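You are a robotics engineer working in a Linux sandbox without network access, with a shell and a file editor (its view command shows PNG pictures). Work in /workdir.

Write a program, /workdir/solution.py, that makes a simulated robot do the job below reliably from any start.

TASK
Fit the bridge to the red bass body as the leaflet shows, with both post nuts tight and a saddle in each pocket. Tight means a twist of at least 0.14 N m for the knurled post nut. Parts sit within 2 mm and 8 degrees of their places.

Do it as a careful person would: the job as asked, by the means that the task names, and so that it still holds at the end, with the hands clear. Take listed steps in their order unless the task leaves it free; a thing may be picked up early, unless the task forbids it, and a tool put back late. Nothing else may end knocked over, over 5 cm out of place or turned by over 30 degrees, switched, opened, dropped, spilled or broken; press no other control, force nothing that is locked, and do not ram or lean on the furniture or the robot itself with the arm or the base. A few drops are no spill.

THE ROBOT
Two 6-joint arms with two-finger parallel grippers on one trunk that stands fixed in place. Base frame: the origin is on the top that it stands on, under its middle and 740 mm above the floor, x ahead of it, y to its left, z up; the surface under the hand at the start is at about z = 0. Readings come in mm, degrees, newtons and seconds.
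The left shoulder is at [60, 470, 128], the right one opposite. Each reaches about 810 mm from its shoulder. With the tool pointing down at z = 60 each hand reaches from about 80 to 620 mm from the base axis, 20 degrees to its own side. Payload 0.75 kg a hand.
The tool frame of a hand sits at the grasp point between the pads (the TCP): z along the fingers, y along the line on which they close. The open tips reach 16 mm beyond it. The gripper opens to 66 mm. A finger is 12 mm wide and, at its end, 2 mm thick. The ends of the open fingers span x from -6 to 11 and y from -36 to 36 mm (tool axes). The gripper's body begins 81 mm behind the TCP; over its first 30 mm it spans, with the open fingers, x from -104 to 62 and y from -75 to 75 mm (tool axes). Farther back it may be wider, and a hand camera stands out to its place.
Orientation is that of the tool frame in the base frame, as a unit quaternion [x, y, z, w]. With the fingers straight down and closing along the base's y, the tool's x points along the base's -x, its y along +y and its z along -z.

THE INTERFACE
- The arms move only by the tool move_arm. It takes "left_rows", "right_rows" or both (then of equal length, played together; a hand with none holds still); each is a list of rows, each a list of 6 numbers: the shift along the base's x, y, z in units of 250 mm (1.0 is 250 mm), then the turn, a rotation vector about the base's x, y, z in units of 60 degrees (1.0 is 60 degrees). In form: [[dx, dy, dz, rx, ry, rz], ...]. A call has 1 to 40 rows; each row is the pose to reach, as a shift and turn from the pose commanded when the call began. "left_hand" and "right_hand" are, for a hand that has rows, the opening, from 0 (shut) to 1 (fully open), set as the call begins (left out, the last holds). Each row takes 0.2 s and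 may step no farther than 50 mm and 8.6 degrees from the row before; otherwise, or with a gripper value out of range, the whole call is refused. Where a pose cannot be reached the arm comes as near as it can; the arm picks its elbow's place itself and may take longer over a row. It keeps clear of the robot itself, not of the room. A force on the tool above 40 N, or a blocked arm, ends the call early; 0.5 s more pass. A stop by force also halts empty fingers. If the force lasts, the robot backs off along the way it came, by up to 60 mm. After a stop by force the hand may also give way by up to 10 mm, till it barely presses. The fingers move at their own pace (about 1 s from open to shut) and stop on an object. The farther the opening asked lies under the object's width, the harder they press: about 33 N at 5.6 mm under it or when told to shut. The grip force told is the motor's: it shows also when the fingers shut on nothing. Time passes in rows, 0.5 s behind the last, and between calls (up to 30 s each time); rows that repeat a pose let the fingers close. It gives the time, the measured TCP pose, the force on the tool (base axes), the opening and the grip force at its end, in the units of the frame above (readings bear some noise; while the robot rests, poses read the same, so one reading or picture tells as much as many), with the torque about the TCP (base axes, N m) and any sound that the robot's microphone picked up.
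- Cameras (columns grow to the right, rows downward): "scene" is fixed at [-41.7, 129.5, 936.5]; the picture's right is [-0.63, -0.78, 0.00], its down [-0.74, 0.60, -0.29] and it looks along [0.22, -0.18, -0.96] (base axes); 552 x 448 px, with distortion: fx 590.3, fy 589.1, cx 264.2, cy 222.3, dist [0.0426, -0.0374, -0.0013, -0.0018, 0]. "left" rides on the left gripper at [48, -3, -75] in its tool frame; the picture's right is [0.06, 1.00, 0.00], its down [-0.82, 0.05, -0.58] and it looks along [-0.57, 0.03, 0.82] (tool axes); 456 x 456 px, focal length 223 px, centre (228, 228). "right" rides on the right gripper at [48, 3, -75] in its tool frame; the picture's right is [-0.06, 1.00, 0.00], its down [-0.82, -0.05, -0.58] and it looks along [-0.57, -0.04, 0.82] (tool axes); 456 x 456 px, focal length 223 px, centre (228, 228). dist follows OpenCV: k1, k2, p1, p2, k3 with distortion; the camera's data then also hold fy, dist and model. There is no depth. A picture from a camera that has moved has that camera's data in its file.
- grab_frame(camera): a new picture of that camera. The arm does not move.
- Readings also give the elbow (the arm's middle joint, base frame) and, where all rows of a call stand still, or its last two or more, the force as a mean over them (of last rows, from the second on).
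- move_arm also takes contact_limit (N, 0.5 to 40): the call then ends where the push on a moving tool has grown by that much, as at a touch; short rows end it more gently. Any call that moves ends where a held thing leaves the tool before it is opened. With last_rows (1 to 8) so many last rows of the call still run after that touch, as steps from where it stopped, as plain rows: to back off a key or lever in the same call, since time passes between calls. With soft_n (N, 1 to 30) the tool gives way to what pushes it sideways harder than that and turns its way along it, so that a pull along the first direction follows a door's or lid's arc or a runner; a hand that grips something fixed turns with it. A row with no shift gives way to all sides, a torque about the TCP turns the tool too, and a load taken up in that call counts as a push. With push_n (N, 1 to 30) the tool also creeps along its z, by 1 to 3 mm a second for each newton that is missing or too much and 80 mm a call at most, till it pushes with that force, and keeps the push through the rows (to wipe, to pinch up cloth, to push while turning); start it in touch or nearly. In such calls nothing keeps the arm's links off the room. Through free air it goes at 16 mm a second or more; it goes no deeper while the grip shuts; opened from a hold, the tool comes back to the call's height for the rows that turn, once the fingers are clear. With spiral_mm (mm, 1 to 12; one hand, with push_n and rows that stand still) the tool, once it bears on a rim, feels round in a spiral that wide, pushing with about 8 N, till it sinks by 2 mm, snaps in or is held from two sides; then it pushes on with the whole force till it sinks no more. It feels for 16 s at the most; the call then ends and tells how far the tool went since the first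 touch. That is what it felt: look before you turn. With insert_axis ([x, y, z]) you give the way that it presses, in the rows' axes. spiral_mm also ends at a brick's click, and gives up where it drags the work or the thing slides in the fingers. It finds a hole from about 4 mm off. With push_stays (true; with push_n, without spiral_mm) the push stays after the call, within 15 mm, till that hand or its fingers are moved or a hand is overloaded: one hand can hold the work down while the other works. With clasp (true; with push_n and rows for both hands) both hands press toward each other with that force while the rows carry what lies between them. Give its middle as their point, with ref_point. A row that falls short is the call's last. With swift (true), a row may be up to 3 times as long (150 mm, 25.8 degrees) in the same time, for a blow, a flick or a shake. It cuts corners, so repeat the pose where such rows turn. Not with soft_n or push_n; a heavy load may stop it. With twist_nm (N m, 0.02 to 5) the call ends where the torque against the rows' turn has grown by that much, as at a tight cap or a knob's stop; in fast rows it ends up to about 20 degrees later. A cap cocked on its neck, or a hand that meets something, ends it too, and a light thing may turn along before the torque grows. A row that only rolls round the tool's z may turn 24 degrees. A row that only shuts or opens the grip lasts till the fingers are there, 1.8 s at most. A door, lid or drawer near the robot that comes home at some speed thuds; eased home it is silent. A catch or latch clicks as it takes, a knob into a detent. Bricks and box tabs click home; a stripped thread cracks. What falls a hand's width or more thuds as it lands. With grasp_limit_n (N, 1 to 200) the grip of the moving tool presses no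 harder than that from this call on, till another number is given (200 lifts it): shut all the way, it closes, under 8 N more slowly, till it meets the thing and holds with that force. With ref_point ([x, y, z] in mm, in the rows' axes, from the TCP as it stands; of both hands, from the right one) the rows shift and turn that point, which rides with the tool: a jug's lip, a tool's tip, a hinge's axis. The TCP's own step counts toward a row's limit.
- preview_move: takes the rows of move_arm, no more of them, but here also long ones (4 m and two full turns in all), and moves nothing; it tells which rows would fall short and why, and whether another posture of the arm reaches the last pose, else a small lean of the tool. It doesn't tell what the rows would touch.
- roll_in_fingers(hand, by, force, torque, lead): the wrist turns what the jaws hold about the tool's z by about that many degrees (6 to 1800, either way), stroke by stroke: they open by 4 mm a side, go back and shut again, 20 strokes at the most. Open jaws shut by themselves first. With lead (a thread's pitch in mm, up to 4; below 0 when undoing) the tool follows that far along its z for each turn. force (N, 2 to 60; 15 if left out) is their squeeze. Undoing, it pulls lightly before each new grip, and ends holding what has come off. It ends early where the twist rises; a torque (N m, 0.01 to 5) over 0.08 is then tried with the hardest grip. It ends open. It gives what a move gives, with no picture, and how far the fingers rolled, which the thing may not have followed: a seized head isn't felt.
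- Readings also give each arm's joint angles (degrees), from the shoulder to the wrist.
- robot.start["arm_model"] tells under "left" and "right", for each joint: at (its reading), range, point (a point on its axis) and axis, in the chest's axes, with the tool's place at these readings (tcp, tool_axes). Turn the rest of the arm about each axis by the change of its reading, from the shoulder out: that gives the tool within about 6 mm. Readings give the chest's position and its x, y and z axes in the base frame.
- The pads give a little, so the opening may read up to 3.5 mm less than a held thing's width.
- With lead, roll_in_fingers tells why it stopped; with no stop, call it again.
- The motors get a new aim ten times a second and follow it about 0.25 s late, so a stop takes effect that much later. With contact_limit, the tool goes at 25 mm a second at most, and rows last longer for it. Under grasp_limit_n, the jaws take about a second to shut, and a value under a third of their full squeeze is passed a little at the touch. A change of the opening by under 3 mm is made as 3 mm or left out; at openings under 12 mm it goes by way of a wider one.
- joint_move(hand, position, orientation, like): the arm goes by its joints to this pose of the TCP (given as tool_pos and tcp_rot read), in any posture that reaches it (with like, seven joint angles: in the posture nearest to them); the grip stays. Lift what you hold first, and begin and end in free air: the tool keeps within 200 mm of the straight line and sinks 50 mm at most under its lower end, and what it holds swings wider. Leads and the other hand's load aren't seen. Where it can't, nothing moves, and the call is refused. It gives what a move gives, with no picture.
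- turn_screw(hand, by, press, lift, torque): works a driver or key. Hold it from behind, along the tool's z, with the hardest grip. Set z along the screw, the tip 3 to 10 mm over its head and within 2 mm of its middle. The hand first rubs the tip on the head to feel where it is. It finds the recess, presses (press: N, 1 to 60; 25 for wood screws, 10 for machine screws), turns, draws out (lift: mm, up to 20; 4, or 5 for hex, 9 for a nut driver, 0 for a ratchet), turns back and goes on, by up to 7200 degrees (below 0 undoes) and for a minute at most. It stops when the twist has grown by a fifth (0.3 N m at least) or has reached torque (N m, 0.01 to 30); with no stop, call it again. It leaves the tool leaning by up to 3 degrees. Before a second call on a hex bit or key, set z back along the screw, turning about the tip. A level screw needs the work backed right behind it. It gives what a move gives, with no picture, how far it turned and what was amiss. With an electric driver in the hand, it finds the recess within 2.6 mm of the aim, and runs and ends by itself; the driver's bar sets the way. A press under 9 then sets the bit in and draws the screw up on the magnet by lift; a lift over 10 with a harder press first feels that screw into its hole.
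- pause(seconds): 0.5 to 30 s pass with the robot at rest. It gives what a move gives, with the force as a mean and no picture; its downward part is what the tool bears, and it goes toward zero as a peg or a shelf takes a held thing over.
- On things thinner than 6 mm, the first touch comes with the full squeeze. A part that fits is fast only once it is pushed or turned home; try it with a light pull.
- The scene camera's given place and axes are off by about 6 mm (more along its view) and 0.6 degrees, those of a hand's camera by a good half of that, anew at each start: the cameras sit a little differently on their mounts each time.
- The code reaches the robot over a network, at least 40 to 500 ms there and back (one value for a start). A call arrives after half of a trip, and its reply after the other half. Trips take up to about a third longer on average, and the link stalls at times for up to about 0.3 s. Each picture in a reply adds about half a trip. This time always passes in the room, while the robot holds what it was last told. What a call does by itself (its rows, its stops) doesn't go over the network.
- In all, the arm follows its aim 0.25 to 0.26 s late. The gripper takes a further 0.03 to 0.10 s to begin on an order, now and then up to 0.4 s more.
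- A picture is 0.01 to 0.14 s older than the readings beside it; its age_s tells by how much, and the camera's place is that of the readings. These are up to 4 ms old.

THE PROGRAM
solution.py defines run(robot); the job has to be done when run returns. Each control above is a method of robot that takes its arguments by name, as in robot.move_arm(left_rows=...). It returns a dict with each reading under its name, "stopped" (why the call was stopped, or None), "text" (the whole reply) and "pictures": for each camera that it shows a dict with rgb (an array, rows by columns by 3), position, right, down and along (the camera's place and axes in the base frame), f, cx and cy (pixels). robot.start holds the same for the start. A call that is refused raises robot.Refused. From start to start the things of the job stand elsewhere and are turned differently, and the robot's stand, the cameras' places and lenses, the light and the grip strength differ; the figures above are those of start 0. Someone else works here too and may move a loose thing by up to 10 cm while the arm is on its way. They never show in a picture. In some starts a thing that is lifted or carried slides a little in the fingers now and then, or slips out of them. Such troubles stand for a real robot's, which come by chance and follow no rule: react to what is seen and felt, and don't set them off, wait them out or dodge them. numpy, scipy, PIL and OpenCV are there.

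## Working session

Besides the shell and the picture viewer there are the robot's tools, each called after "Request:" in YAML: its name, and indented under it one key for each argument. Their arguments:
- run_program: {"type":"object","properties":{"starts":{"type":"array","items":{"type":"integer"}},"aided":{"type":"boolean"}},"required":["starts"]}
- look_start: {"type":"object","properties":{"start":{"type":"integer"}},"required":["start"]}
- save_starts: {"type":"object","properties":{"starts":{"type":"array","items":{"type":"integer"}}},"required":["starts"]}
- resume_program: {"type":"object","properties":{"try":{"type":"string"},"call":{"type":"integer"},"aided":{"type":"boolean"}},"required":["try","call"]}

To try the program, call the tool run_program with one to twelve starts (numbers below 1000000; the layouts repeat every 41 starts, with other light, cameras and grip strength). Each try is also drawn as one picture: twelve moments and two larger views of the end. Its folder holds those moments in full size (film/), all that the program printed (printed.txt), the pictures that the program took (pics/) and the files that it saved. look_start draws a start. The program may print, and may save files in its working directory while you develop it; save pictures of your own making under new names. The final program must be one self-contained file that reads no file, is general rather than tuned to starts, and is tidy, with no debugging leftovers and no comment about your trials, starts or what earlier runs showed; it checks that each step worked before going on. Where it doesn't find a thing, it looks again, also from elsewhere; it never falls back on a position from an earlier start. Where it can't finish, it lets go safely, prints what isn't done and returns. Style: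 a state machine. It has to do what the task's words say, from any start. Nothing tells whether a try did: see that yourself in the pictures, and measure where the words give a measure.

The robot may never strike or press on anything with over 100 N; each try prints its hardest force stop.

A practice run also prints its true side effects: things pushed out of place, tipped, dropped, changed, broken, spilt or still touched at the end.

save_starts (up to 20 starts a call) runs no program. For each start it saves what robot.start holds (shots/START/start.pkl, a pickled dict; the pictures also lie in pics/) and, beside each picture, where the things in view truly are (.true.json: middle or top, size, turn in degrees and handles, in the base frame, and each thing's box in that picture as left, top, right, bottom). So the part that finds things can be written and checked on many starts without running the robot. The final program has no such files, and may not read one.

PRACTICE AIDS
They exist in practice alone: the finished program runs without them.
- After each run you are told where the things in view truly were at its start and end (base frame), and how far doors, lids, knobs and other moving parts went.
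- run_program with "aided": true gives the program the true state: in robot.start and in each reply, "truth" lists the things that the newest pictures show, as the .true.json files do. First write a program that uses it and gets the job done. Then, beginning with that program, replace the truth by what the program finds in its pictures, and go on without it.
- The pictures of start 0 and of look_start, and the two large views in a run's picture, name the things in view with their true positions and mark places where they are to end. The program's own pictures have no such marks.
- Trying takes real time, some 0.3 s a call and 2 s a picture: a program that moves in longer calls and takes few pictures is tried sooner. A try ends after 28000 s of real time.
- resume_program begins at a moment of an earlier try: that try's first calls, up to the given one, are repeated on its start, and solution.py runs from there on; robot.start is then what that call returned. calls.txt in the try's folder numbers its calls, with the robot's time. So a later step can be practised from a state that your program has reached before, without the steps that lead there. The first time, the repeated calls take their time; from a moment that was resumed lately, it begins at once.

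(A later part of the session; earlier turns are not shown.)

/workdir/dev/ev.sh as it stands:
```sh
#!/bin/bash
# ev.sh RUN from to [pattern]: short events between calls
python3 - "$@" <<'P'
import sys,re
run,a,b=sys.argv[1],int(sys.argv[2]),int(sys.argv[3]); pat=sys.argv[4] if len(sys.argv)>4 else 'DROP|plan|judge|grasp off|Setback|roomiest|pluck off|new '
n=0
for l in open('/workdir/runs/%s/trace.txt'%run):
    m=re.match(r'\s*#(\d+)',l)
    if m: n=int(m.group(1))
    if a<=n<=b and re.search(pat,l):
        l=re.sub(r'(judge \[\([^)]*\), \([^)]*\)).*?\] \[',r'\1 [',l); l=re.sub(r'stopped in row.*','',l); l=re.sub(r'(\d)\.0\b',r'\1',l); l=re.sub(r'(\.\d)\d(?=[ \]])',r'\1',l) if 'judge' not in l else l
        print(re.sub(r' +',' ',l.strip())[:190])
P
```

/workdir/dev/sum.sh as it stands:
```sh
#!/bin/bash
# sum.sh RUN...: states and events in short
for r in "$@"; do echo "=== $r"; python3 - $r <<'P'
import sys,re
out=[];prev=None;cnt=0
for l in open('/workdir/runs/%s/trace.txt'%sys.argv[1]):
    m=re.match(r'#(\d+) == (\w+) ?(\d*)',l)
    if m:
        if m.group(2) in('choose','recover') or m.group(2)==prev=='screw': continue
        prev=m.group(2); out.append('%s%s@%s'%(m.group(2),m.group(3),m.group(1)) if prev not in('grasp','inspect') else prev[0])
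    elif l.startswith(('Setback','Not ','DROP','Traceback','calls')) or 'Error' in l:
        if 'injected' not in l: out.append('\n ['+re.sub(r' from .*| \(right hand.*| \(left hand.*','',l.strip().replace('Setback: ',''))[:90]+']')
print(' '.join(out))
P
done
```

Request:
run_program:
  starts: [36,37,38,39,74,64,48,65,43,46,61,51]
  aided: true

```text
start 36: the program ran to its end; ended at 1342 s after 416 calls; force stops 0; side effects: none; picture: runs/055_start36/film.png
truly, at the start (base frame, mm): bridge bar middle [479.0, 7.0, 5.0], turned 180.0 degrees; brass saddle middle [362.0, -16.0, 8.0], turned -153.0 degrees; brass saddle middle [197.0, -193.0, 8.0], turned -102.0 degrees; brass saddle middle [367.0, -63.0, 8.0], turned 177.0 degrees; brass saddle middle [364.0, 41.0, 8.0], turned -20.0 degrees; knurled post nut middle [304.0, -14.0, 5.0], turned -140.0 degrees; knurled post nut middle [44.0, -120.0, 5.0], turned -53.0 degrees; pole piece middle [301.0, 109.0, 19.0], turned 90.0 degrees; pole piece middle [265.0, 109.0, 19.0], turned 90.0 degrees; pole piece middle [301.0, 143.0, 19.0], turned 90.0 degrees; pole piece middle [265.0, 143.0, 19.0], turned 90.0 degrees; red bass body middle [383.0, -324.0, 32.0], turned -90.0 degrees; pole piece middle [301.0, 177.0, 19.0], turned 90.0 degrees; pole piece middle [265.0, 177.0, 19.0], turned 90.0 degrees; wound coil middle [368.0, 160.0, 6.0], turned -88.0 degrees; pole piece middle [301.0, 211.0, 19.0], turned 90.0 degrees
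truly, at the end (base frame, mm): bridge bar middle [377.0, -190.0, 52.0], turned -89.0 degrees; brass saddle middle [405.0, -193.0, 60.0], turned -89.0 degrees; brass saddle middle [367.0, -190.0, 60.0], turned 91.0 degrees; brass saddle middle [386.0, -191.0, 60.0], turned 91.0 degrees; brass saddle middle [348.0, -188.0, 60.0], turned -89.0 degrees; knurled post nut middle [427.0, -190.0, 62.0], turned 43.0 degrees; knurled post nut middle [327.0, -192.0, 62.0], turned 115.0 degrees; red bass body middle [379.0, -325.0, 32.0], turned -89.0 degrees; pole piece middle [301.0, 211.0, 19.0], turned 90.0 degrees; pole piece middle [265.0, 211.0, 19.0], turned 90.0 degrees; pole piece middle [301.0, 177.0, 19.0], turned 90.0 degrees; pole piece middle [265.0, 177.0, 19.0], turned 90.0 degrees; pole piece middle [301.0, 143.0, 19.0], turned 90.0 degrees; wound coil middle [368.0, 160.0, 6.0], turned -88.0 degrees; pole piece middle [265.0, 143.0, 19.0], turned 90.0 degrees; pickup leaflet middle [642.0, 350.0, 133.0], turned -90.0 degrees
Setback: the bar is not as it was
calls 416 real s 1097 cpu 40

start 37: the program ran to its end; ended at 1802 s after 651 calls; force stops 0; side effects: none; picture: runs/055_start37/film.png
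truly, at the start (base frame, mm): bridge bar middle [293.0, 71.0, 5.0], turned -70.0 degrees; brass saddle middle [74.0, 121.0, 8.0], turned -158.0 degrees; brass saddle middle [220.0, 159.0, 8.0], turned -66.0 degrees; brass saddle middle [406.0, 20.0, 8.0], turned -91.0 degrees; brass saddle middle [401.0, 112.0, 8.0], turned 95.0 degrees; knurled post nut middle [136.0, 88.0, 5.0], turned -126.0 degrees; knurled post nut middle [408.0, 215.0, 5.0], turned 89.0 degrees; bridge leaflet middle [542.0, -80.0, 133.0], turned -90.0 degrees; red bass body middle [283.0, -224.0, 32.0], turned -90.0 degrees; pole piece middle [201.0, 209.0, 19.0], turned 90.0 degrees; pole piece middle [201.0, 243.0, 19.0], turned 90.0 degrees; pole piece middle [201.0, 277.0, 19.0], turned 90.0 degrees; wound coil middle [268.0, 260.0, 6.0], turned -88.0 degrees; wound coil middle [328.0, 260.0, 6.0], turned -93.0 degrees; pole piece middle [165.0, 209.0, 19.0], turned 90.0 degrees; pole piece middle [165.0, 243.0, 19.0], turned 90.0 degrees
truly, at the end (base frame, mm): bridge bar middle [281.0, -90.0, 52.0], turned -90.0 degrees; brass saddle middle [309.0, -92.0, 60.0], turned -90.0 degrees; brass saddle middle [290.0, -91.0, 60.0], turned -90.0 degrees; brass saddle middle [252.0, -87.0, 60.0], turned -89.0 degrees; brass saddle middle [271.0, -89.0, 60.0], turned 91.0 degrees; knurled post nut middle [330.0, -90.0, 62.0], turned 77.0 degrees; knurled post nut middle [230.0, -91.0, 62.0], turned 17.0 degrees; pickup leaflet middle [542.0, 450.0, 133.0], turned -90.0 degrees; wound coil middle [328.0, 260.0, 6.0], turned -93.0 degrees; pole piece middle [201.0, 277.0, 19.0], turned 90.0 degrees; wound coil middle [268.0, 260.0, 6.0], turned -88.0 degrees; pole piece middle [165.0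, 311.0, 19.0], turned 90.0 degrees; pole piece middle [201.0, 243.0, 19.0], turned 90.0 degrees; pole piece middle [165.0, 277.0, 19.0], turned 90.0 degrees; red bass body middle [281.0, -225.0, 32.0], turned -90.0 degrees; pole piece middle [165.0, 243.0, 19.0], turned 90.0 degrees
calls 651 real s 1510 cpu 46

start 38: the program ran to its end; ended at 1224 s after 381 calls; force stops 0; side effects: none; picture: runs/055_start38/film.png
truly, at the start (base frame, mm): bridge bar middle [311.0, -26.0, 5.0], turned 87.0 degrees; brass saddle middle [108.0, -9.0, 8.0], turned -66.0 degrees; brass saddle middle [151.0, -146.0, 8.0], turned 116.0 degrees; brass saddle middle [398.0, 38.0, 8.0], turned 90.0 degrees; brass saddle middle [187.0, -159.0, 8.0], turned 141.0 degrees; knurled post nut middle [431.0, 33.0, 5.0], turned 79.0 degrees; knurled post nut middle [273.0, 33.0, 5.0], turned 18.0 degrees; pole piece middle [301.0, 109.0, 19.0], turned 90.0 degrees; pole piece middle [265.0, 109.0, 19.0], turned 90.0 degrees; red bass body middle [383.0, -324.0, 32.0], turned -90.0 degrees; pole piece middle [301.0, 143.0, 19.0], turned 90.0 degrees; pole piece middle [265.0, 143.0, 19.0], turned 90.0 degrees; pole piece middle [301.0, 177.0, 19.0], turned 90.0 degrees; pole piece middle [265.0, 177.0, 19.0], turned 90.0 degrees; wound coil middle [368.0, 160.0, 6.0], turned -88.0 degrees; pole piece middle [301.0, 211.0, 19.0], turned 90.0 degrees
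truly, at the end (base frame, mm): bridge bar middle [382.0, -190.0, 52.0], turned 90.0 degrees; brass saddle middle [372.0, -189.0, 60.0], turned -90.0 degrees; brass saddle middle [410.0, -192.0, 60.0], turned 90.0 degrees; brass saddle middle [353.0, -187.0, 60.0], turned 91.0 degrees; brass saddle middle [391.0, -191.0, 60.0], turned 90.0 degrees; knurled post nut middle [331.0, -190.0, 62.0], turned -79.0 degrees; knurled post nut middle [431.0, -190.0, 62.0], turned -154.0 degrees; red bass body middle [382.0, -324.0, 32.0], turned -90.0 degrees; brass base plate middle [283.0, 535.0, 26.0], turned -90.0 degrees; alnico bar middle [358.0, 535.0, 18.0], turned -90.0 degrees; pole piece middle [301.0, 211.0, 19.0], turned 90.0 degrees; pole piece middle [265.0, 211.0, 19.0], turned 90.0 degrees; pole piece middle [301.0, 177.0, 19.0], turned 90.0 degrees; pole piece middle [265.0, 177.0, 19.0], turned 90.0 degrees; pole piece middle [301.0, 143.0, 19.0], turned 90.0 degrees; wound coil middle [368.0, 160.0, 6.0], turned -88.0 degrees
calls 381 real s 991 cpu 33

start 39: the program ran to its end; ended at 1294 s after 384 calls; force stops 0; side effects: none; picture: runs/055_start39/film.png
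truly, at the start (base frame, mm): bridge bar middle [473.0, -32.0, 5.0], turned -2.0 degrees; brass saddle middle [66.0, -252.0, 8.0], turned -117.0 degrees; brass saddle middle [207.0, -133.0, 8.0], turned 17.0 degrees; brass saddle middle [430.0, -174.0, 8.0], turned 122.0 degrees; brass saddle middle [426.0, -108.0, 8.0], turned -137.0 degrees; knurled post nut middle [242.0, -107.0, 5.0], turned -174.0 degrees; knurled post nut middle [144.0, -344.0, 5.0], turned -98.0 degrees; alnico bar middle [358.0, 435.0, 18.0], turned -90.0 degrees; red bass body middle [383.0, -424.0, 32.0], turned -90.0 degrees; brass base plate middle [283.0, 435.0, 26.0], turned -90.0 degrees; pickup leaflet middle [642.0, 250.0, 133.0], turned -90.0 degrees; bridge leaflet middle [642.0, -280.0, 133.0], turned -90.0 degrees
truly, at the end (base frame, mm): bridge bar middle [376.0, -291.0, 52.0], turned 91.0 degrees; brass saddle middle [348.0, -289.0, 60.0], turned -89.0 degrees; brass saddle middle [405.0, -293.0, 60.0], turned 91.0 degrees; brass saddle middle [367.0, -290.0, 60.0], turned 91.0 degrees; brass saddle middle [386.0, -292.0, 60.0], turned -89.0 degrees; knurled post nut middle [426.0, -290.0, 62.0], turned 28.0 degrees; knurled post nut middle [326.0, -292.0, 62.0], turned 3.0 degrees; red bass body middle [379.0, -425.0, 32.0], turned -89.0 degrees; alnico bar middle [358.0, 435.0, 18.0], turned -90.0 degrees; brass base plate middle [283.0, 435.0, 26.0], turned -90.0 degrees; bridge leaflet middle [642.0, -280.0, 133.0], turned -90.0 degrees; pickup leaflet middle [642.0, 250.0, 133.0], turned -90.0 degrees; pole piece middle [301.0, 77.0, 19.0], turned 90.0 degrees; pole piece middle [265.0, 77.0, 19.0], turned 90.0 degrees; wound coil middle [368.0, 60.0, 6.0],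 turned -88.0 degrees; pole piece middle [301.0, 43.0, 19.0], turned 90.0 degrees
calls 384 real s 1042 cpu 36

start 74: the program ran to its end; ended at 1583 s after 487 calls; force stops 0; side effects: none; picture: runs/055_start74/film.png
truly, at the start (base frame, mm): bridge bar middle [401.0, 181.0, 5.0], turned 86.0 degrees; brass saddle middle [391.0, 130.0, 8.0], turned -119.0 degrees; brass saddle middle [212.0, 82.0, 8.0], turned -153.0 degrees; brass saddle middle [56.0, 63.0, 8.0], turned -2.0 degrees; brass saddle middle [214.0, 181.0, 8.0], turned 83.0 degrees; knurled post nut middle [364.0, 81.0, 5.0], turned -76.0 degrees; knurled post nut middle [309.0, 127.0, 5.0], turned -22.0 degrees; wound coil middle [378.0, 310.0, 6.0], turned -93.0 degrees; wound coil middle [318.0, 310.0, 6.0], turned -88.0 degrees; pole piece middle [251.0, 293.0, 19.0], turned 90.0 degrees; pole piece middle [251.0, 259.0, 19.0], turned 90.0 degrees; pole piece middle [251.0, 327.0, 19.0], turned 90.0 degrees; pole piece middle [251.0, 361.0, 19.0], turned 90.0 degrees; pole piece middle [215.0, 293.0, 19.0], turned 90.0 degrees; pole piece middle [215.0, 259.0, 19.0], turned 90.0 degrees; pole piece middle [215.0, 327.0, 19.0], turned 90.0 degrees
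truly, at the end (base frame, mm): bridge bar middle [330.0, -40.0, 52.0], turned 91.0 degrees; brass saddle middle [320.0, -39.0, 60.0], turned -89.0 degrees; brass saddle middle [358.0, -42.0, 60.0], turned -89.0 degrees; brass saddle middle [301.0, -37.0, 60.0], turned 91.0 degrees; brass saddle middle [339.0, -41.0, 60.0], turned 90.0 degrees; knurled post nut middle [279.0, -41.0, 62.0], turned 148.0 degrees; knurled post nut middle [379.0, -40.0, 62.0], turned -167.0 degrees; pole piece middle [251.0, 361.0, 19.0], turned 90.0 degrees; pole piece middle [251.0, 327.0, 19.0], turned 90.0 degrees; wound coil middle [318.0, 310.0, 6.0], turned -88.0 degrees; pole piece middle [215.0, 361.0, 19.0], turned 90.0 degrees; wound coil middle [378.0, 310.0, 6.0], turned -93.0 degrees; pole piece middle [251.0, 293.0, 19.0], turned 90.0 degrees; pole piece middle [215.0, 327.0, 19.0], turned 90.0 degrees; pole piece middle [215.0, 293.0, 19.0], turned 90.0 degrees; pole piece middle [251.0, 259.0, 19.0], turned 90.0 degrees
calls 487 real s 1222 cpu 48

start 64: the program ran to its end; ended at 1599 s after 513 calls; force stops 1, the hardest at 40 N; side effects: none; picture: runs/055_start64/film.png
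truly, at the start (base frame, mm): bridge bar middle [271.0, 72.0, 5.0], turned -59.0 degrees; brass saddle middle [24.0, 95.0, 8.0], turned -175.0 degrees; brass saddle middle [371.0, 88.0, 8.0], turned 116.0 degrees; brass saddle middle [74.0, 43.0, 8.0], turned 112.0 degrees; brass saddle middle [357.0, 151.0, 8.0], turned -154.0 degrees; knurled post nut middle [172.0, 38.0, 5.0], turned -12.0 degrees; knurled post nut middle [144.0, 146.0, 5.0], turned 169.0 degrees; red bass body middle [283.0, -224.0, 32.0], turned -90.0 degrees; bridge leaflet middle [551.0, -81.0, 133.0], turned -90.0 degrees; pole piece middle [201.0, 209.0, 19.0], turned 90.0 degrees; wound coil middle [328.0, 260.0, 6.0], turned -93.0 degrees; wound coil middle [268.0, 260.0, 6.0], turned -88.0 degrees; pole piece middle [201.0, 243.0, 19.0], turned 90.0 degrees; pole piece middle [165.0, 209.0, 19.0], turned 90.0 degrees; pole piece middle [201.0, 277.0, 19.0], turned 90.0 degrees; pole piece middle [165.0, 243.0, 19.0], turned 90.0 degrees
truly, at the end (base frame, mm): bridge bar middle [280.0, -90.0, 52.0], turned -89.0 degrees; brass saddle middle [251.0, -88.0, 60.0], turned -89.0 degrees; brass saddle middle [289.0, -91.0, 60.0], turned 91.0 degrees; brass saddle middle [270.0, -89.0, 60.0], turned 91.0 degrees; brass saddle middle [308.0, -93.0, 60.0], turned -89.0 degrees; knurled post nut middle [330.0, -90.0, 62.0], turned -164.0 degrees; knurled post nut middle [230.0, -91.0, 62.0], turned 25.0 degrees; pickup leaflet middle [542.0, 450.0, 133.0], turned -90.0 degrees; pole piece middle [201.0, 311.0, 19.0], turned 90.0 degrees; wound coil middle [328.0, 260.0, 6.0], turned -93.0 degrees; pole piece middle [201.0, 277.0, 19.0], turned 90.0 degrees; wound coil middle [268.0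, 260.0, 6.0], turned -88.0 degrees; pole piece middle [165.0, 311.0, 19.0], turned 90.0 degrees; pole piece middle [165.0, 277.0, 19.0], turned 90.0 degrees; pole piece middle [201.0, 243.0, 19.0], turned 90.0 degrees; red bass body middle [281.0, -225.0, 32.0], turned -89.0 degrees
Setback: the right arm: stopped in row 16 (right hand): the force on the tool passed its limit at 40 N (the re
calls 513 real s 1264 cpu 48

start 48: the program ran to its end; ended at 1440 s after 427 calls; force stops 0; side effects: none; picture: runs/055_start48/film.png
truly, at the start (base frame, mm): bridge bar middle [412.0, 3.0, 5.0], turned -85.0 degrees; brass saddle middle [456.0, 77.0, 8.0], turned 131.0 degrees; brass saddle middle [221.0, -23.0, 8.0], turned 37.0 degrees; brass saddle middle [205.0, 32.0, 8.0], turned -37.0 degrees; brass saddle middle [557.0, 143.0, 8.0], turned 89.0 degrees; knurled post nut middle [87.0, -6.0, 5.0], turned 36.0 degrees; knurled post nut middle [303.0, -6.0, 5.0], turned -82.0 degrees; red bass body middle [383.0, -274.0, 32.0], turned -90.0 degrees; pole piece middle [265.0, 159.0, 19.0], turned 90.0 degrees; pole piece middle [301.0, 159.0, 19.0], turned 90.0 degrees; pole piece middle [265.0, 193.0, 19.0], turned 90.0 degrees; pole piece middle [301.0, 193.0, 19.0], turned 90.0 degrees; pole piece middle [265.0, 227.0, 19.0], turned 90.0 degrees; pole piece middle [301.0, 227.0, 19.0], turned 90.0 degrees; pole piece middle [265.0, 261.0, 19.0], turned 90.0 degrees; pole piece middle [301.0, 261.0, 19.0], turned 90.0 degrees
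truly, at the end (base frame, mm): bridge bar middle [379.0, -140.0, 52.0], turned 91.0 degrees; brass saddle middle [370.0, -139.0, 60.0], turned 91.0 degrees; brass saddle middle [408.0, -143.0, 60.0], turned 90.0 degrees; brass saddle middle [389.0, -141.0, 60.0], turned -89.0 degrees; brass saddle middle [351.0, -138.0, 60.0], turned 91.0 degrees; knurled post nut middle [329.0, -141.0, 62.0], turned -116.0 degrees; knurled post nut middle [429.0, -140.0, 62.0], turned 127.0 degrees; pole piece middle [301.0, 261.0, 19.0], turned 90.0 degrees; pole piece middle [265.0, 261.0, 19.0], turned 90.0 degrees; red bass body middle [381.0, -275.0, 32.0], turned -89.0 degrees; pole piece middle [301.0, 227.0, 19.0], turned 90.0 degrees; pole piece middle [265.0, 227.0, 19.0], turned 90.0 degrees; pole piece middle [301.0, 193.0, 19.0], turned 90.0 degrees; wound coil middle [368.0, 210.0, 6.0], turned -88.0 degrees; pole piece middle [265.0, 193.0, 19.0], turned 90.0 degrees; wound coil middle [428.0, 210.0, 6.0], turned -93.0 degrees
calls 427 real s 1126 cpu 36

start 65: the program ran to its end; ended at 1975 s after 576 calls; force stops 0; side effects: none; picture: runs/055_start65/film.png
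truly, at the start (base frame, mm): bridge bar middle [354.0, -111.0, 5.0], turned -83.0 degrees; brass saddle middle [462.0, -21.0, 8.0], turned -124.0 degrees; brass saddle middle [514.0, -2.0, 8.0], turned -8.0 degrees; brass saddle middle [184.0, -44.0, 8.0], turned 82.0 degrees; brass saddle middle [167.0, -112.0, 8.0], turned 117.0 degrees; knurled post nut middle [397.0, -39.0, 5.0], turned 143.0 degrees; knurled post nut middle [453.0, 32.0, 5.0], turned 100.0 degrees; pole piece middle [301.0, 59.0, 19.0], turned 90.0 degrees; pole piece middle [301.0, 93.0, 19.0], turned 90.0 degrees; pole piece middle [265.0, 59.0, 19.0], turned 90.0 degrees; pole piece middle [265.0, 93.0, 19.0], turned 90.0 degrees; pole piece middle [301.0, 127.0, 19.0], turned 90.0 degrees; wound coil middle [368.0, 110.0, 6.0], turned -88.0 degrees; pole piece middle [265.0, 127.0, 19.0], turned 90.0 degrees; wound coil middle [428.0, 110.0, 6.0], turned -93.0 degrees; pole piece middle [301.0, 161.0, 19.0], turned 90.0 degrees
truly, at the end (base frame, mm): bridge bar middle [377.0, -240.0, 52.0], turned -89.0 degrees; brass saddle middle [368.0, -239.0, 60.0], turned 91.0 degrees; brass saddle middle [349.0, -237.0, 60.0], turned 91.0 degrees; brass saddle middle [405.0, -243.0, 60.0], turned 91.0 degrees; brass saddle middle [387.0, -241.0, 60.0], turned 91.0 degrees; knurled post nut middle [428.0, -239.0, 62.0], turned 1.0 degrees; knurled post nut middle [328.0, -241.0, 62.0], turned -156.0 degrees; red bass body middle [380.0, -375.0, 32.0], turned -89.0 degrees; pole piece middle [301.0, 161.0, 19.0], turned 90.0 degrees; pole piece middle [265.0, 161.0, 19.0], turned 90.0 degrees; pole piece middle [301.0, 127.0, 19.0], turned 90.0 degrees; pole piece middle [265.0, 127.0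, 19.0], turned 90.0 degrees; pickup leaflet middle [642.0, 300.0, 133.0], turned -90.0 degrees; wound coil middle [368.0, 110.0, 6.0], turned -88.0 degrees; pole piece middle [301.0, 93.0, 19.0], turned 90.0 degrees; pole piece middle [265.0, 93.0, 19.0], turned 90.0 degrees
Setback: the right arm: stopped in row 8 (right hand): the held thing left the tool; the commanded pose is now
Setback: the nut is not as it was
Setback: the nut is upside down
Setback: the nut is upside down
Setback: the right arm: stopped in row 40 (right hand): the held thing left the tool; the commanded pose is no
calls 576 real s 1480 cpu 74

start 43: the program ran to its end; ended at 1305 s after 397 calls; force stops 0; side effects: none; picture: runs/055_start43/film.png
truly, at the start (base frame, mm): bridge bar middle [285.0, 52.0, 5.0], turned -103.0 degrees; brass saddle middle [83.0, -50.0, 8.0], turned -129.0 degrees; brass saddle middle [316.0, -32.0, 8.0], turned -172.0 degrees; brass saddle middle [125.0, 69.0, 8.0], turned -162.0 degrees; brass saddle middle [235.0, -13.0, 8.0], turned 38.0 degrees; knurled post nut middle [272.0, 119.0, 5.0], turned -172.0 degrees; knurled post nut middle [393.0, -25.0, 5.0], turned -43.0 degrees; red bass body middle [283.0, -274.0, 32.0], turned -90.0 degrees; pole piece middle [201.0, 159.0, 19.0], turned 90.0 degrees; pole piece middle [165.0, 159.0, 19.0], turned 90.0 degrees; pole piece middle [201.0, 193.0, 19.0], turned 90.0 degrees; wound coil middle [268.0, 210.0, 6.0], turned -88.0 degrees; bridge leaflet middle [542.0, -130.0, 133.0], turned -90.0 degrees; wound coil middle [328.0, 210.0, 6.0], turned -93.0 degrees; pole piece middle [165.0, 193.0, 19.0], turned 90.0 degrees; pole piece middle [201.0, 227.0, 19.0], turned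 90.0 degrees
truly, at the end (base frame, mm): bridge bar middle [277.0, -141.0, 52.0], turned -89.0 degrees; brass saddle middle [249.0, -138.0, 60.0], turned -89.0 degrees; brass saddle middle [268.0, -140.0, 60.0], turned 91.0 degrees; brass saddle middle [306.0, -143.0, 60.0], turned -89.0 degrees; brass saddle middle [287.0, -142.0, 60.0], turned 91.0 degrees; knurled post nut middle [227.0, -142.0, 62.0], turned 68.0 degrees; knurled post nut middle [327.0, -140.0, 62.0], turned 74.0 degrees; pickup leaflet middle [542.0, 400.0, 133.0], turned -90.0 degrees; red bass body middle [279.0, -276.0, 32.0], turned -89.0 degrees; pole piece middle [201.0, 261.0, 19.0], turned 90.0 degrees; wound coil middle [328.0, 210.0, 6.0], turned -93.0 degrees; pole piece middle [201.0, 227.0, 19.0], turned 90.0 degrees; wound coil middle [268.0, 210.0, 6.0], turned -88.0 degrees; pole piece middle [165.0, 227.0, 19.0], turned 90.0 degrees; pole piece middle [201.0, 193.0, 19.0], turned 90.0 degrees; pole piece middle [165.0, 193.0, 19.0], turned 90.0 degrees
calls 397 real s 1083 cpu 31

start 46: the program ran to its end; ended at 1608 s after 544 calls; force stops 0; side effects: none; picture: runs/055_start46/film.png
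truly, at the start (base frame, mm): bridge bar middle [125.0, 24.0, 5.0], turned -75.0 degrees; brass saddle middle [424.0, 49.0, 8.0], turned 139.0 degrees; brass saddle middle [517.0, 151.0, 8.0], turned 47.0 degrees; brass saddle middle [168.0, -154.0, 8.0], turned -94.0 degrees; brass saddle middle [464.0, 17.0, 8.0], turned -56.0 degrees; knurled post nut middle [337.0, 12.0, 5.0], turned 136.0 degrees; knurled post nut middle [247.0, 72.0, 5.0], turned 81.0 degrees; pole piece middle [301.0, 159.0, 19.0], turned 90.0 degrees; pole piece middle [301.0, 193.0, 19.0], turned 90.0 degrees; pole piece middle [265.0, 159.0, 19.0], turned 90.0 degrees; pole piece middle [265.0, 193.0, 19.0], turned 90.0 degrees; pole piece middle [301.0, 227.0, 19.0], turned 90.0 degrees; pole piece middle [265.0, 227.0, 19.0], turned 90.0 degrees; wound coil middle [368.0, 210.0, 6.0], turned -88.0 degrees; pole piece middle [301.0, 261.0, 19.0], turned 90.0 degrees; pole piece middle [265.0, 261.0, 19.0], turned 90.0 degrees
truly, at the end (base frame, mm): bridge bar middle [379.0, -140.0, 52.0], turned -89.0 degrees; brass saddle middle [389.0, -141.0, 60.0], turned 91.0 degrees; brass saddle middle [370.0, -139.0, 60.0], turned 91.0 degrees; brass saddle middle [408.0, -143.0, 60.0], turned -89.0 degrees; brass saddle middle [351.0, -137.0, 60.0], turned -90.0 degrees; knurled post nut middle [429.0, -139.0, 62.0], turned -38.0 degrees; knurled post nut middle [329.0, -141.0, 62.0], turned -90.0 degrees; pole piece middle [301.0, 261.0, 19.0], turned 90.0 degrees; pole piece middle [265.0, 261.0, 19.0], turned 90.0 degrees; red bass body middle [380.0, -274.0, 32.0], turned -89.0 degrees; pole piece middle [301.0, 227.0, 19.0], turned 90.0 degrees; pole piece middle [265.0, 227.0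, 19.0], turned 90.0 degrees; pole piece middle [301.0, 193.0, 19.0], turned 90.0 degrees; pole piece middle [265.0, 193.0, 19.0], turned 90.0 degrees; wound coil middle [368.0, 210.0, 6.0], turned -88.0 degrees; wound coil middle [428.0, 210.0, 6.0], turned -93.0 degrees
Setback: the nut is not as it was
calls 544 real s 1311 cpu 43

start 61: the program ran to its end; ended at 1542 s after 452 calls; force stops 0; side effects: none; picture: runs/055_start61/film.png
truly, at the start (base frame, mm): bridge bar middle [437.0, -60.0, 5.0], turned -78.0 degrees; brass saddle middle [348.0, -1.0, 8.0], turned -40.0 degrees; brass saddle middle [372.0, 71.0, 8.0], turned -55.0 degrees; brass saddle middle [507.0, 108.0, 8.0], turned 28.0 degrees; brass saddle middle [383.0, 22.0, 8.0], turned -8.0 degrees; knurled post nut middle [430.0, 3.0, 5.0], turned 133.0 degrees; knurled post nut middle [445.0, 83.0, 5.0], turned -88.0 degrees; red bass body middle [383.0, -324.0, 32.0], turned -90.0 degrees; pole piece middle [301.0, 109.0, 19.0], turned 90.0 degrees; pole piece middle [301.0, 143.0, 19.0], turned 90.0 degrees; pole piece middle [265.0, 109.0, 19.0], turned 90.0 degrees; pole piece middle [301.0, 177.0, 19.0], turned 90.0 degrees; pole piece middle [265.0, 143.0, 19.0], turned 90.0 degrees; pole piece middle [265.0, 177.0, 19.0], turned 90.0 degrees; wound coil middle [368.0, 160.0, 6.0], turned -88.0 degrees; pole piece middle [301.0, 211.0, 19.0], turned 90.0 degrees
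truly, at the end (base frame, mm): bridge bar middle [381.0, -190.0, 52.0], turned -90.0 degrees; brass saddle middle [410.0, -192.0, 60.0], turned -90.0 degrees; brass saddle middle [371.0, -189.0, 60.0], turned -90.0 degrees; brass saddle middle [352.0, -186.0, 60.0], turned 90.0 degrees; brass saddle middle [391.0, -191.0, 60.0], turned 90.0 degrees; knurled post nut middle [331.0, -190.0, 62.0], turned -39.0 degrees; knurled post nut middle [431.0, -190.0, 62.0], turned 116.0 degrees; red bass body middle [381.0, -324.0, 32.0], turned -90.0 degrees; pole piece middle [301.0, 143.0, 19.0], turned 90.0 degrees; wound coil middle [368.0, 160.0, 6.0], turned -88.0 degrees; pickup leaflet middle [642.0, 350.0, 133.0], turned -90.0 degrees; wound coil middle [428.0, 160.0, 6.0], turned -93.0 degrees; pole piece middle [301.0, 109.0, 19.0], turned 90.0 degrees; pole piece middle [265.0, 109.0, 19.0], turned 90.0 degrees; bridge leaflet middle [646.0, -160.0, 133.0], turned -90.0 degrees
Setback: the nut is not as it was
calls 452 real s 1148 cpu 46

start 51: the program ran to its end; ended at 1239 s after 350 calls; force stops 0; side effects: none; picture: runs/055_start51/film.png
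truly, at the start (base frame, mm): bridge bar middle [488.0, -14.0, 5.0], turned 75.0 degrees; brass saddle middle [365.0, -151.0, 8.0], turned 11.0 degrees; brass saddle middle [124.0, -194.0, 8.0], turned -13.0 degrees; brass saddle middle [319.0, -174.0, 8.0], turned 39.0 degrees; brass saddle middle [230.0, -84.0, 8.0], turned -168.0 degrees; knurled post nut middle [95.0, -136.0, 5.0], turned 151.0 degrees; knurled post nut middle [408.0, -165.0, 5.0], turned -170.0 degrees; red bass body middle [333.0, -424.0, 32.0], turned -90.0 degrees; alnico bar middle [308.0, 435.0, 18.0], turned -90.0 degrees; brass base plate middle [233.0, 435.0, 26.0], turned -90.0 degrees; bridge leaflet middle [592.0, -280.0, 133.0], turned -90.0 degrees; pickup leaflet middle [592.0, 250.0, 133.0], turned -90.0 degrees; pole piece middle [251.0, 9.0, 19.0], turned 90.0 degrees
truly, at the end (base frame, mm): bridge bar middle [323.0, -289.0, 52.0], turned -88.0 degrees; brass saddle middle [314.0, -289.0, 60.0], turned 92.0 degrees; brass saddle middle [333.0, -290.0, 60.0], turned -88.0 degrees; brass saddle middle [295.0, -287.0, 60.0], turned -88.0 degrees; brass saddle middle [352.0, -292.0, 60.0], turned -88.0 degrees; knurled post nut middle [274.0, -291.0, 62.0], turned 1.0 degrees; knurled post nut middle [374.0, -288.0, 62.0], turned 12.0 degrees; red bass body middle [327.0, -424.0, 32.0], turned -88.0 degrees; alnico bar middle [308.0, 435.0, 18.0], turned -90.0 degrees; brass base plate middle [233.0, 435.0, 26.0], turned -90.0 degrees; bridge leaflet middle [592.0, -280.0, 133.0], turned -90.0 degrees; pickup leaflet middle [592.0, 250.0, 133.0], turned -90.0 degrees; pole piece middle [251.0, 111.0, 19.0], turned 90.0 degrees; pole piece middle [215.0, 111.0, 19.0],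 turned 90.0 degrees; pole piece middle [251.0, 77.0, 19.0], turned 90.0 degrees; pole piece middle [215.0, 77.0, 19.0], turned 90.0 degrees
Setback: the bar is not as it was
calls 350 real s 980 cpu 24
```

```bash
cd /workdir; dev/sum.sh 055_start65 055_start64 055_start37 055_start46; cat > dev/tw.sh <<'P'
#!/bin/bash
# tw.sh RUN...: the twists of each nut's rounds
python3 - "$@" <<'Q'
import sys,re
for r in sys.argv[1:]:
    out=[]
    for l in open(r+'/trace.txt'):
        m=re.match(r'#\d+ tight -?[\d.]+ \[.*?\] \[(.*?)\]',l)
        if m:
            v=m.group(1).split()
            if len(v)==1: out.append(v)
            else: out[-1]=v
    print(r[5:],' | '.join(' '.join(x[1:] for x in v) for v in out))
Q
P
chmod +x dev/tw.sh; dev/tw.sh runs/055_*; grep -c "tight route" runs/055_*/trace.txt | grep -v ":0"
```

```text
=== 055_start65
survey@0 approach0@30 g fit_bar0@41 
 [the right arm: stopped in row 8] retrace0@48 examine0@52 approach1@59 g start_nut1@68 screw1@86 tighten1@135 approach2@164 
 [the nut is not as it was] approach2@169 g start_nut2@180 
 [the nut is upside down] set_down2@195 examine2@202 approach2@209 g set_down2@220 examine2@226 approach2@233 g set_down2@244 examine2@251 approach2@258 g start_nut2@267 
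 [the nut is upside down] set_down2@279 examine2@285 approach2@292 g set_down2@302 
 [the right arm: stopped in row 40] retrace2@306 examine2@310 approach2@317 g set_down2@329 examine2@335 approach2@342 g start_nut2@352 screw2@366 tighten2@411 approach3@446 g fit_saddle3@456 i approach4@466 g fit_saddle4@478 i approach5@489 g set_down5@502 approach5@508 g fit_saddle5@517 i approach6@530 g set_down6@546 approach6@552 g fit_saddle6@561 i review@573 finish6@575 
 [calls 576 real s 1480 cpu 74]
=== 055_start64
survey@0 approach0@38 g fit_bar0@53 i approach1@66 g start_nut1@75 
 [the right arm: stopped in row 16] set_down1@85 approach1@91 g start_nut1@102 screw1@113 tighten1@158 approach2@186 g set_down2@196 approach2@202 g start_nut2@213 screw2@229 tighten2@276 tighten2@309 approach3@343 g set_down3@356 approach3@362 g fit_saddle3@372 i approach4@382 g set_down4@395 approach4@401 g fit_saddle4@415 i approach5@425 g set_down5@437 approach5@443 g fit_saddle5@456 i approach6@467 g set_down6@480 approach6@486 g fit_saddle6@496 i review@508 finish6@512 
 [calls 513 real s 1264 cpu 48]
=== 055_start37
survey@0 approach0@38 g set_down0@47 approach0@53 g fit_bar0@64 i approach1@78 g start_nut1@87 screw1@100 tighten1@149 tighten1@183 tighten1@221 tighten1@250 tighten1@282 approach2@312 g set_down2@322 approach2@328 g start_nut2@338 screw2@351 tighten2@396 tighten2@426 tighten2@459 approach3@493 g set_down3@505 approach3@511 g fit_saddle3@521 i approach4@532 g set_down4@544 approach4@550 g fit_saddle4@561 i approach5@572 g set_down5@582 approach5@588 g fit_saddle5@598 i approach6@608 g set_down6@620 approach6@626 g fit_saddle6@636 i review@646 finish6@650 
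 [calls 651 real s 1510 cpu 46]
=== 055_start46
survey@0 approach0@38 g fit_bar0@48 i approach1@61 
 [the nut is not as it was] retrace1@65 approach1@68 g start_nut1@80 screw1@96 tighten1@141 tighten1@175 approach2@206 g set_down2@216 approach2@222 g start_nut2@232 screw2@247 tighten2@293 tighten2@331 tighten2@360 approach3@391 g fit_saddle3@400 i approach4@411 g set_down4@423 approach4@430 g fit_saddle4@441 i approach5@451 g set_down5@464 approach5@472 g fit_saddle5@483 i approach6@493 g set_down6@509 approach6@515 g fit_saddle6@526 i review@539 finish6@543 
 [calls 544 real s 1311 cpu 43]
055_start36 .23 | .23
055_start37 .16 .16 .16 .17 .19 | .16 .16 .2
055_start38 .23 | .27
055_start39 .39 | .32
055_start43 .2 | .24
055_start46 .19 .21 | .14 .15 .22
055_start48 .23 | .29
055_start51 .22 | .31
055_start61 .25 | .23
055_start64 .2 | .16 .22
055_start65 .23 | .23
055_start74 .2 | .21
runs/055_start64/trace.txt:2
```

```bash
cd /workdir && dev/ev.sh 055_start65 164 202 'plan|measure|grasp off|Setback|judge|stopped|in hand|pressed|off seat|pulled|part from|spot' | cut -c1-170; echo; dev/ev.sh 055_start65 258 366 'Setback|stopped|pressed|off seat|pulled|judge' | cut -c1-170; echo; dev/ev.sh 055_start64 75 86 'Setback|stopped|in hand|pressed|off seat|pulled|part from' | cut -c1-170
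```

```text
#164 plan nut left 13.3 False [452.5 32.8 17.9 -3.1 -5.4 -59.9]
#167 measure nut 3 0.0 0.0 [452.5 33.9 0.0 -0. 0.0 -0. ] ('TRUE', [380, -240, 52], -90, 0)
Setback: the nut is not as it was
#169 plan nut right 4.8 True [408.7 -6.6 17.7 0. 0. 0. ]
#172 measure nut 64 0.8 0.8 [409.3 -7.4 -0.5 0.0 0.0 0. ] ('TRUE', [409, -9, 5], 123, 0)
#172 plan nut right 0.8 True [409.8 -7.4 17.1 0. -0. 0. ]
#174 measure nut 66 0.8 0.8 [409.3 -7.4 -0.2 0. -0.0 0. ]
#177 measure nut 49 0.6 0.6 [409.1 -7.6 -0.2 0.0 -0.0 0. ]
#177 grasp off [-0.2 -0.3 -1.0 0.2 0.1 0.2 ]
#180 in hand 38 0.8 0.8 change [ 0.2 -0.1 0.1 -0.3 0.1 0. ] at [ 0.5 -0.1 16.8] width 16.8
#183 in hand 42 0.8 0.8 change [-0.1 0.0 0.3 0.1 -0.1 -0. ] at [ 0.4 -0.0 17.1] width 16.8
#183 part from place [ 4.4 2.0 26.3 -0.5 -0.8 -150.6] ('TRUE', [336, -237, 89], -27, 1)
#186 in hand 37 0.7 0.7 change [ 0.0 0.0 0.0 -0. -0.1 -0. ] at [ 0.4 -0.0 17.1] width 16.8
#186 part from place [ 0.5 -0.2 10.6 -0.1 -0.6 -150.7] ('TRUE', [332, -240, 74], -27, 0)
#187 pressed [0. 0. 4.] [0.9 1.9 6.1] [3.8 4.8 4.5]
#188 pressed [-0.6 -1.3 4. ] [-0.0 0.0 4.8] [0.1 0.1 0. ]
#189 pressed [-0.6 -1.3 2.5 ] [-0.1 -0.1 4.8] [ 0.5 0.5 -0.6]
#190 pressed [-0.5 -1.2 1. ] [0.4 0.3 4.8] [-5.5 -3.1 2. ]
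#191 pressed [-0.8 -1.4 -0.5 ] [0.4 0.3 4.6] [1.8 1.5 6.7]
#193 in hand 22 0.4 0.4 change [-3.4 -0.0 -1.8 -0.0 -1.9 0. ] at [-3.0 -0.1 15.2] width 16.4
#193 off seat [1.6 0.9 1. ] ('TRUE', [331, -240, 67], 16, 0)
Setback: the nut is upside down
#195 spot 1.8 [ 277.1 -119.9 -0.2]
#197 in hand 39 0.8 0.8 change [-2.7 -0.0 -2.5 0.2 -1.0 0. ] at [-2.3 -0.1 5.6 ] width 16.4

#258 judge [(0.95, 0, 0, 3), (0.94, 0, 0, 3) [ 240.93 -118.45 -1.25 0.04 0.14 -30.68] ('TRUE', [241, -119, 5], -166, 180)
#274 pressed [0. 0. 4.] [ 0.4 -0.0 5.2] [-1.2 -1. -1.6]
#275 pressed [-0.3 0.0 2.5 ] [-0.3 -0.4 2.5] [-1.1 -2. -2.3]
#277 off seat [-0.1 -0.2 -1.7] ('TRUE', [331, -239, 62], 75, 180)
Setback: the nut is upside down
#292 judge [(0.92, 0, 0, 3), (0.92, 0, 0, 3) [ 244.04 -139.85 -0.84 0.02 -0.27 7.48]
#303 move_arm {} stopped:
Setback: the right arm:
#317 judge [(0.88, 89, 0, 9), (0.88, 89, 0, 9) [ 231.77 -128.39 9.35 71.51 65.68 65.7 ] ('TRUE', [237, -129, 9], -96, 90)
#342 judge [(0.89, 0, 0, 3), (0.88, 0, 0, 3) [ 256.41 -119.62 -0.82 -0.19 0.02 4.02] ('TRUE', [257, -120, 5], -86, 0)
#361 pressed [0. 0. 4.] [-0.0 -0.2 4.5] [ 2.2 1.8 -0.5]
#363 off seat [-0.7 -0.6 4.5] ('TRUE', [330, -240, 67], -152, 0)
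#365 pulled [-2.3 -1.0 -0.1 -0.5 0.7 0.2] 16.8

#75 in hand 37 0.8 0.8 change [-0.0 -0.1 0.2 0.0 0.0 0. ] at [ 0.3 -0.1 16.8] width 16.6
#78 in hand 44 0.9 0.9 change [-0.0 -0.0 0.1 0.0 0.4 -0. ] at [ 0.2 -0.1 16.9] width 16.6
#78 part from place [ -0.6 -0.6 26.1 0.6 0.7 -139.4] ('TRUE', [332, -90, 89], -152, 1)
#82 in hand 39 0.8 0.8 change [ 0.0 0.0 -0.0 0.1 0.4 -0. ] at [ 0.3 -0.0 16.9] width 16.6
#82 part from place [ -0.0 0.7 11.6 0.3 0.0 -139.3] ('TRUE', [333, -88, 74], -152, 0)
#83 move_arm {} stopped:
Setback: the right arm:
```

```bash
cd /workdir && python3 - <<'P'
import re,glob,collections
import numpy as np
rows=[]
for f in sorted(glob.glob('runs/04[58]_*/trace.txt')+glob.glob('runs/05[35]_*/trace.txt')):
    st=None;pr=[]
    for l in open(f):
        m=re.match(r'#\d+ == (\w+)',l)
        if m: st=m.group(1);pr=[]
        if st!='start_nut': continue
        m=re.match(r'#\d+ pressed \[(.*?)\] \[(.*?)\]',l)
        if m: pr.append((float(m.group(1).split()[2]),float(m.group(2).split()[2])))
        m=re.match(r"#\d+ off seat \[(.*?)\] \('TRUE', \[.*, (\d+)\], .*, (\d+)\)",l)
        if m: rows.append((len(pr),pr[-1][0],pr[-1][1],float(m.group(1).split()[2]),int(m.group(2)),int(m.group(3)))); pr=[]
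R=np.array(rows)
print(collections.Counter(R[:,0]))
for n in range(1,6):
    s=R[(R[:,0]==n)&(R[:,5]<90)&(R[:,4]>63)]
    if len(s): print(n,len(s),'last press h',np.percentile(s[:,2],[0,50,100]).round(1),'off seat',np.percentile(s[:,3],[0,10,50,90,100]).round(1),'true',collections.Counter(s[:,4]))
print(R[R[:,5]>90])
P
```

```text
Traceback (most recent call last):
  File "<stdin>", line 15, in <module>
IndexError: too many indices for array: array is 1-dimensional, but 2 were indexed
```

```bash
cd /workdir && grep -h "off seat" runs/055_start65/trace.txt | head -3; cat > /tmp/s.py <<'P'
import re,glob,collections
import numpy as np
rows=[]
for f in sorted(glob.glob('runs/04[58]_*/trace.txt')+glob.glob('runs/05[35]_*/trace.txt')):
    st=None;pr=[]
    for l in open(f):
        m=re.match(r'#\d+ == (\w+)',l)
        if m: st=m.group(1);pr=[]
        if st!='start_nut': continue
        m=re.match(r'#\d+ pressed \[(.*?)\] \[(.*?)\]',l)
        if m: pr.append((float(m.group(1).split()[2]),float(m.group(2).split()[2])))
        m=re.match(r"#\d+ off seat \[(.*?)\] \('TRUE', \[.*, ([\d.]+)\], .*, ([\d.]+)\)",l)
        if m: rows.append((len(pr),pr[-1][0],pr[-1][1],float(m.group(1).split()[2]),float(m.group(2)),float(m.group(3)))); pr=[]
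R=np.array(rows)
print(collections.Counter(R[:,0].tolist()))
for n in range(1,6):
    s=R[(R[:,0]==n)&(R[:,5]<90)&(R[:,4]>63)]
    if len(s): print(n,len(s),'last press h',np.percentile(s[:,2],[0,50,100]).round(1),'off seat',np.percentile(s[:,3],[0,10,50,90,100]).round(1),'true',collections.Counter(s[:,4].tolist()))
print(R[R[:,5]>90])
P
python3 /tmp/s.py
```

```text
#83 off seat [0.31 0.24 4.44] ('TRUE', [433.0, -240.0, 67.0], 22.0, 0)
#193 off seat [1.6  0.98 1.  ] ('TRUE', [331.0, -240.0, 67.0], 16.0, 0)
#277 off seat [-0.14 -0.24 -1.74] ('TRUE', [331.0, -239.0, 62.0], 75.0, 180)
Counter({1.0: 37, 5.0: 19, 2.0: 16, 4.0: 4, 3.0: 3})
1 37 last press h [2.9 4.  4.6] off seat [1.3 2.5 3.8 4.4 4.6] true Counter({67.0: 29, 68.0: 5, 69.0: 3})
2 15 last press h [2.4 4.  4.6] off seat [2.9 3.5 3.9 4.6 4.9] true Counter({67.0: 12, 68.0: 3})
3 3 last press h [4.5 4.6 4.6] off seat [4.  4.1 4.4 4.7 4.8] true Counter({67.0: 2, 68.0: 1})
4 4 last press h [2.8 4.1 4.6] off seat [2.5 2.9 4.1 4.4 4.4] true Counter({67.0: 3, 68.0: 1})
5 19 last press h [3.9 4.8 6.9] off seat [-0.8  3.5  4.8  5.1  7.1] true Counter({67.0: 18, 68.0: 1})
[[  2.     2.5    2.56  -1.74  62.   180.  ]]
```

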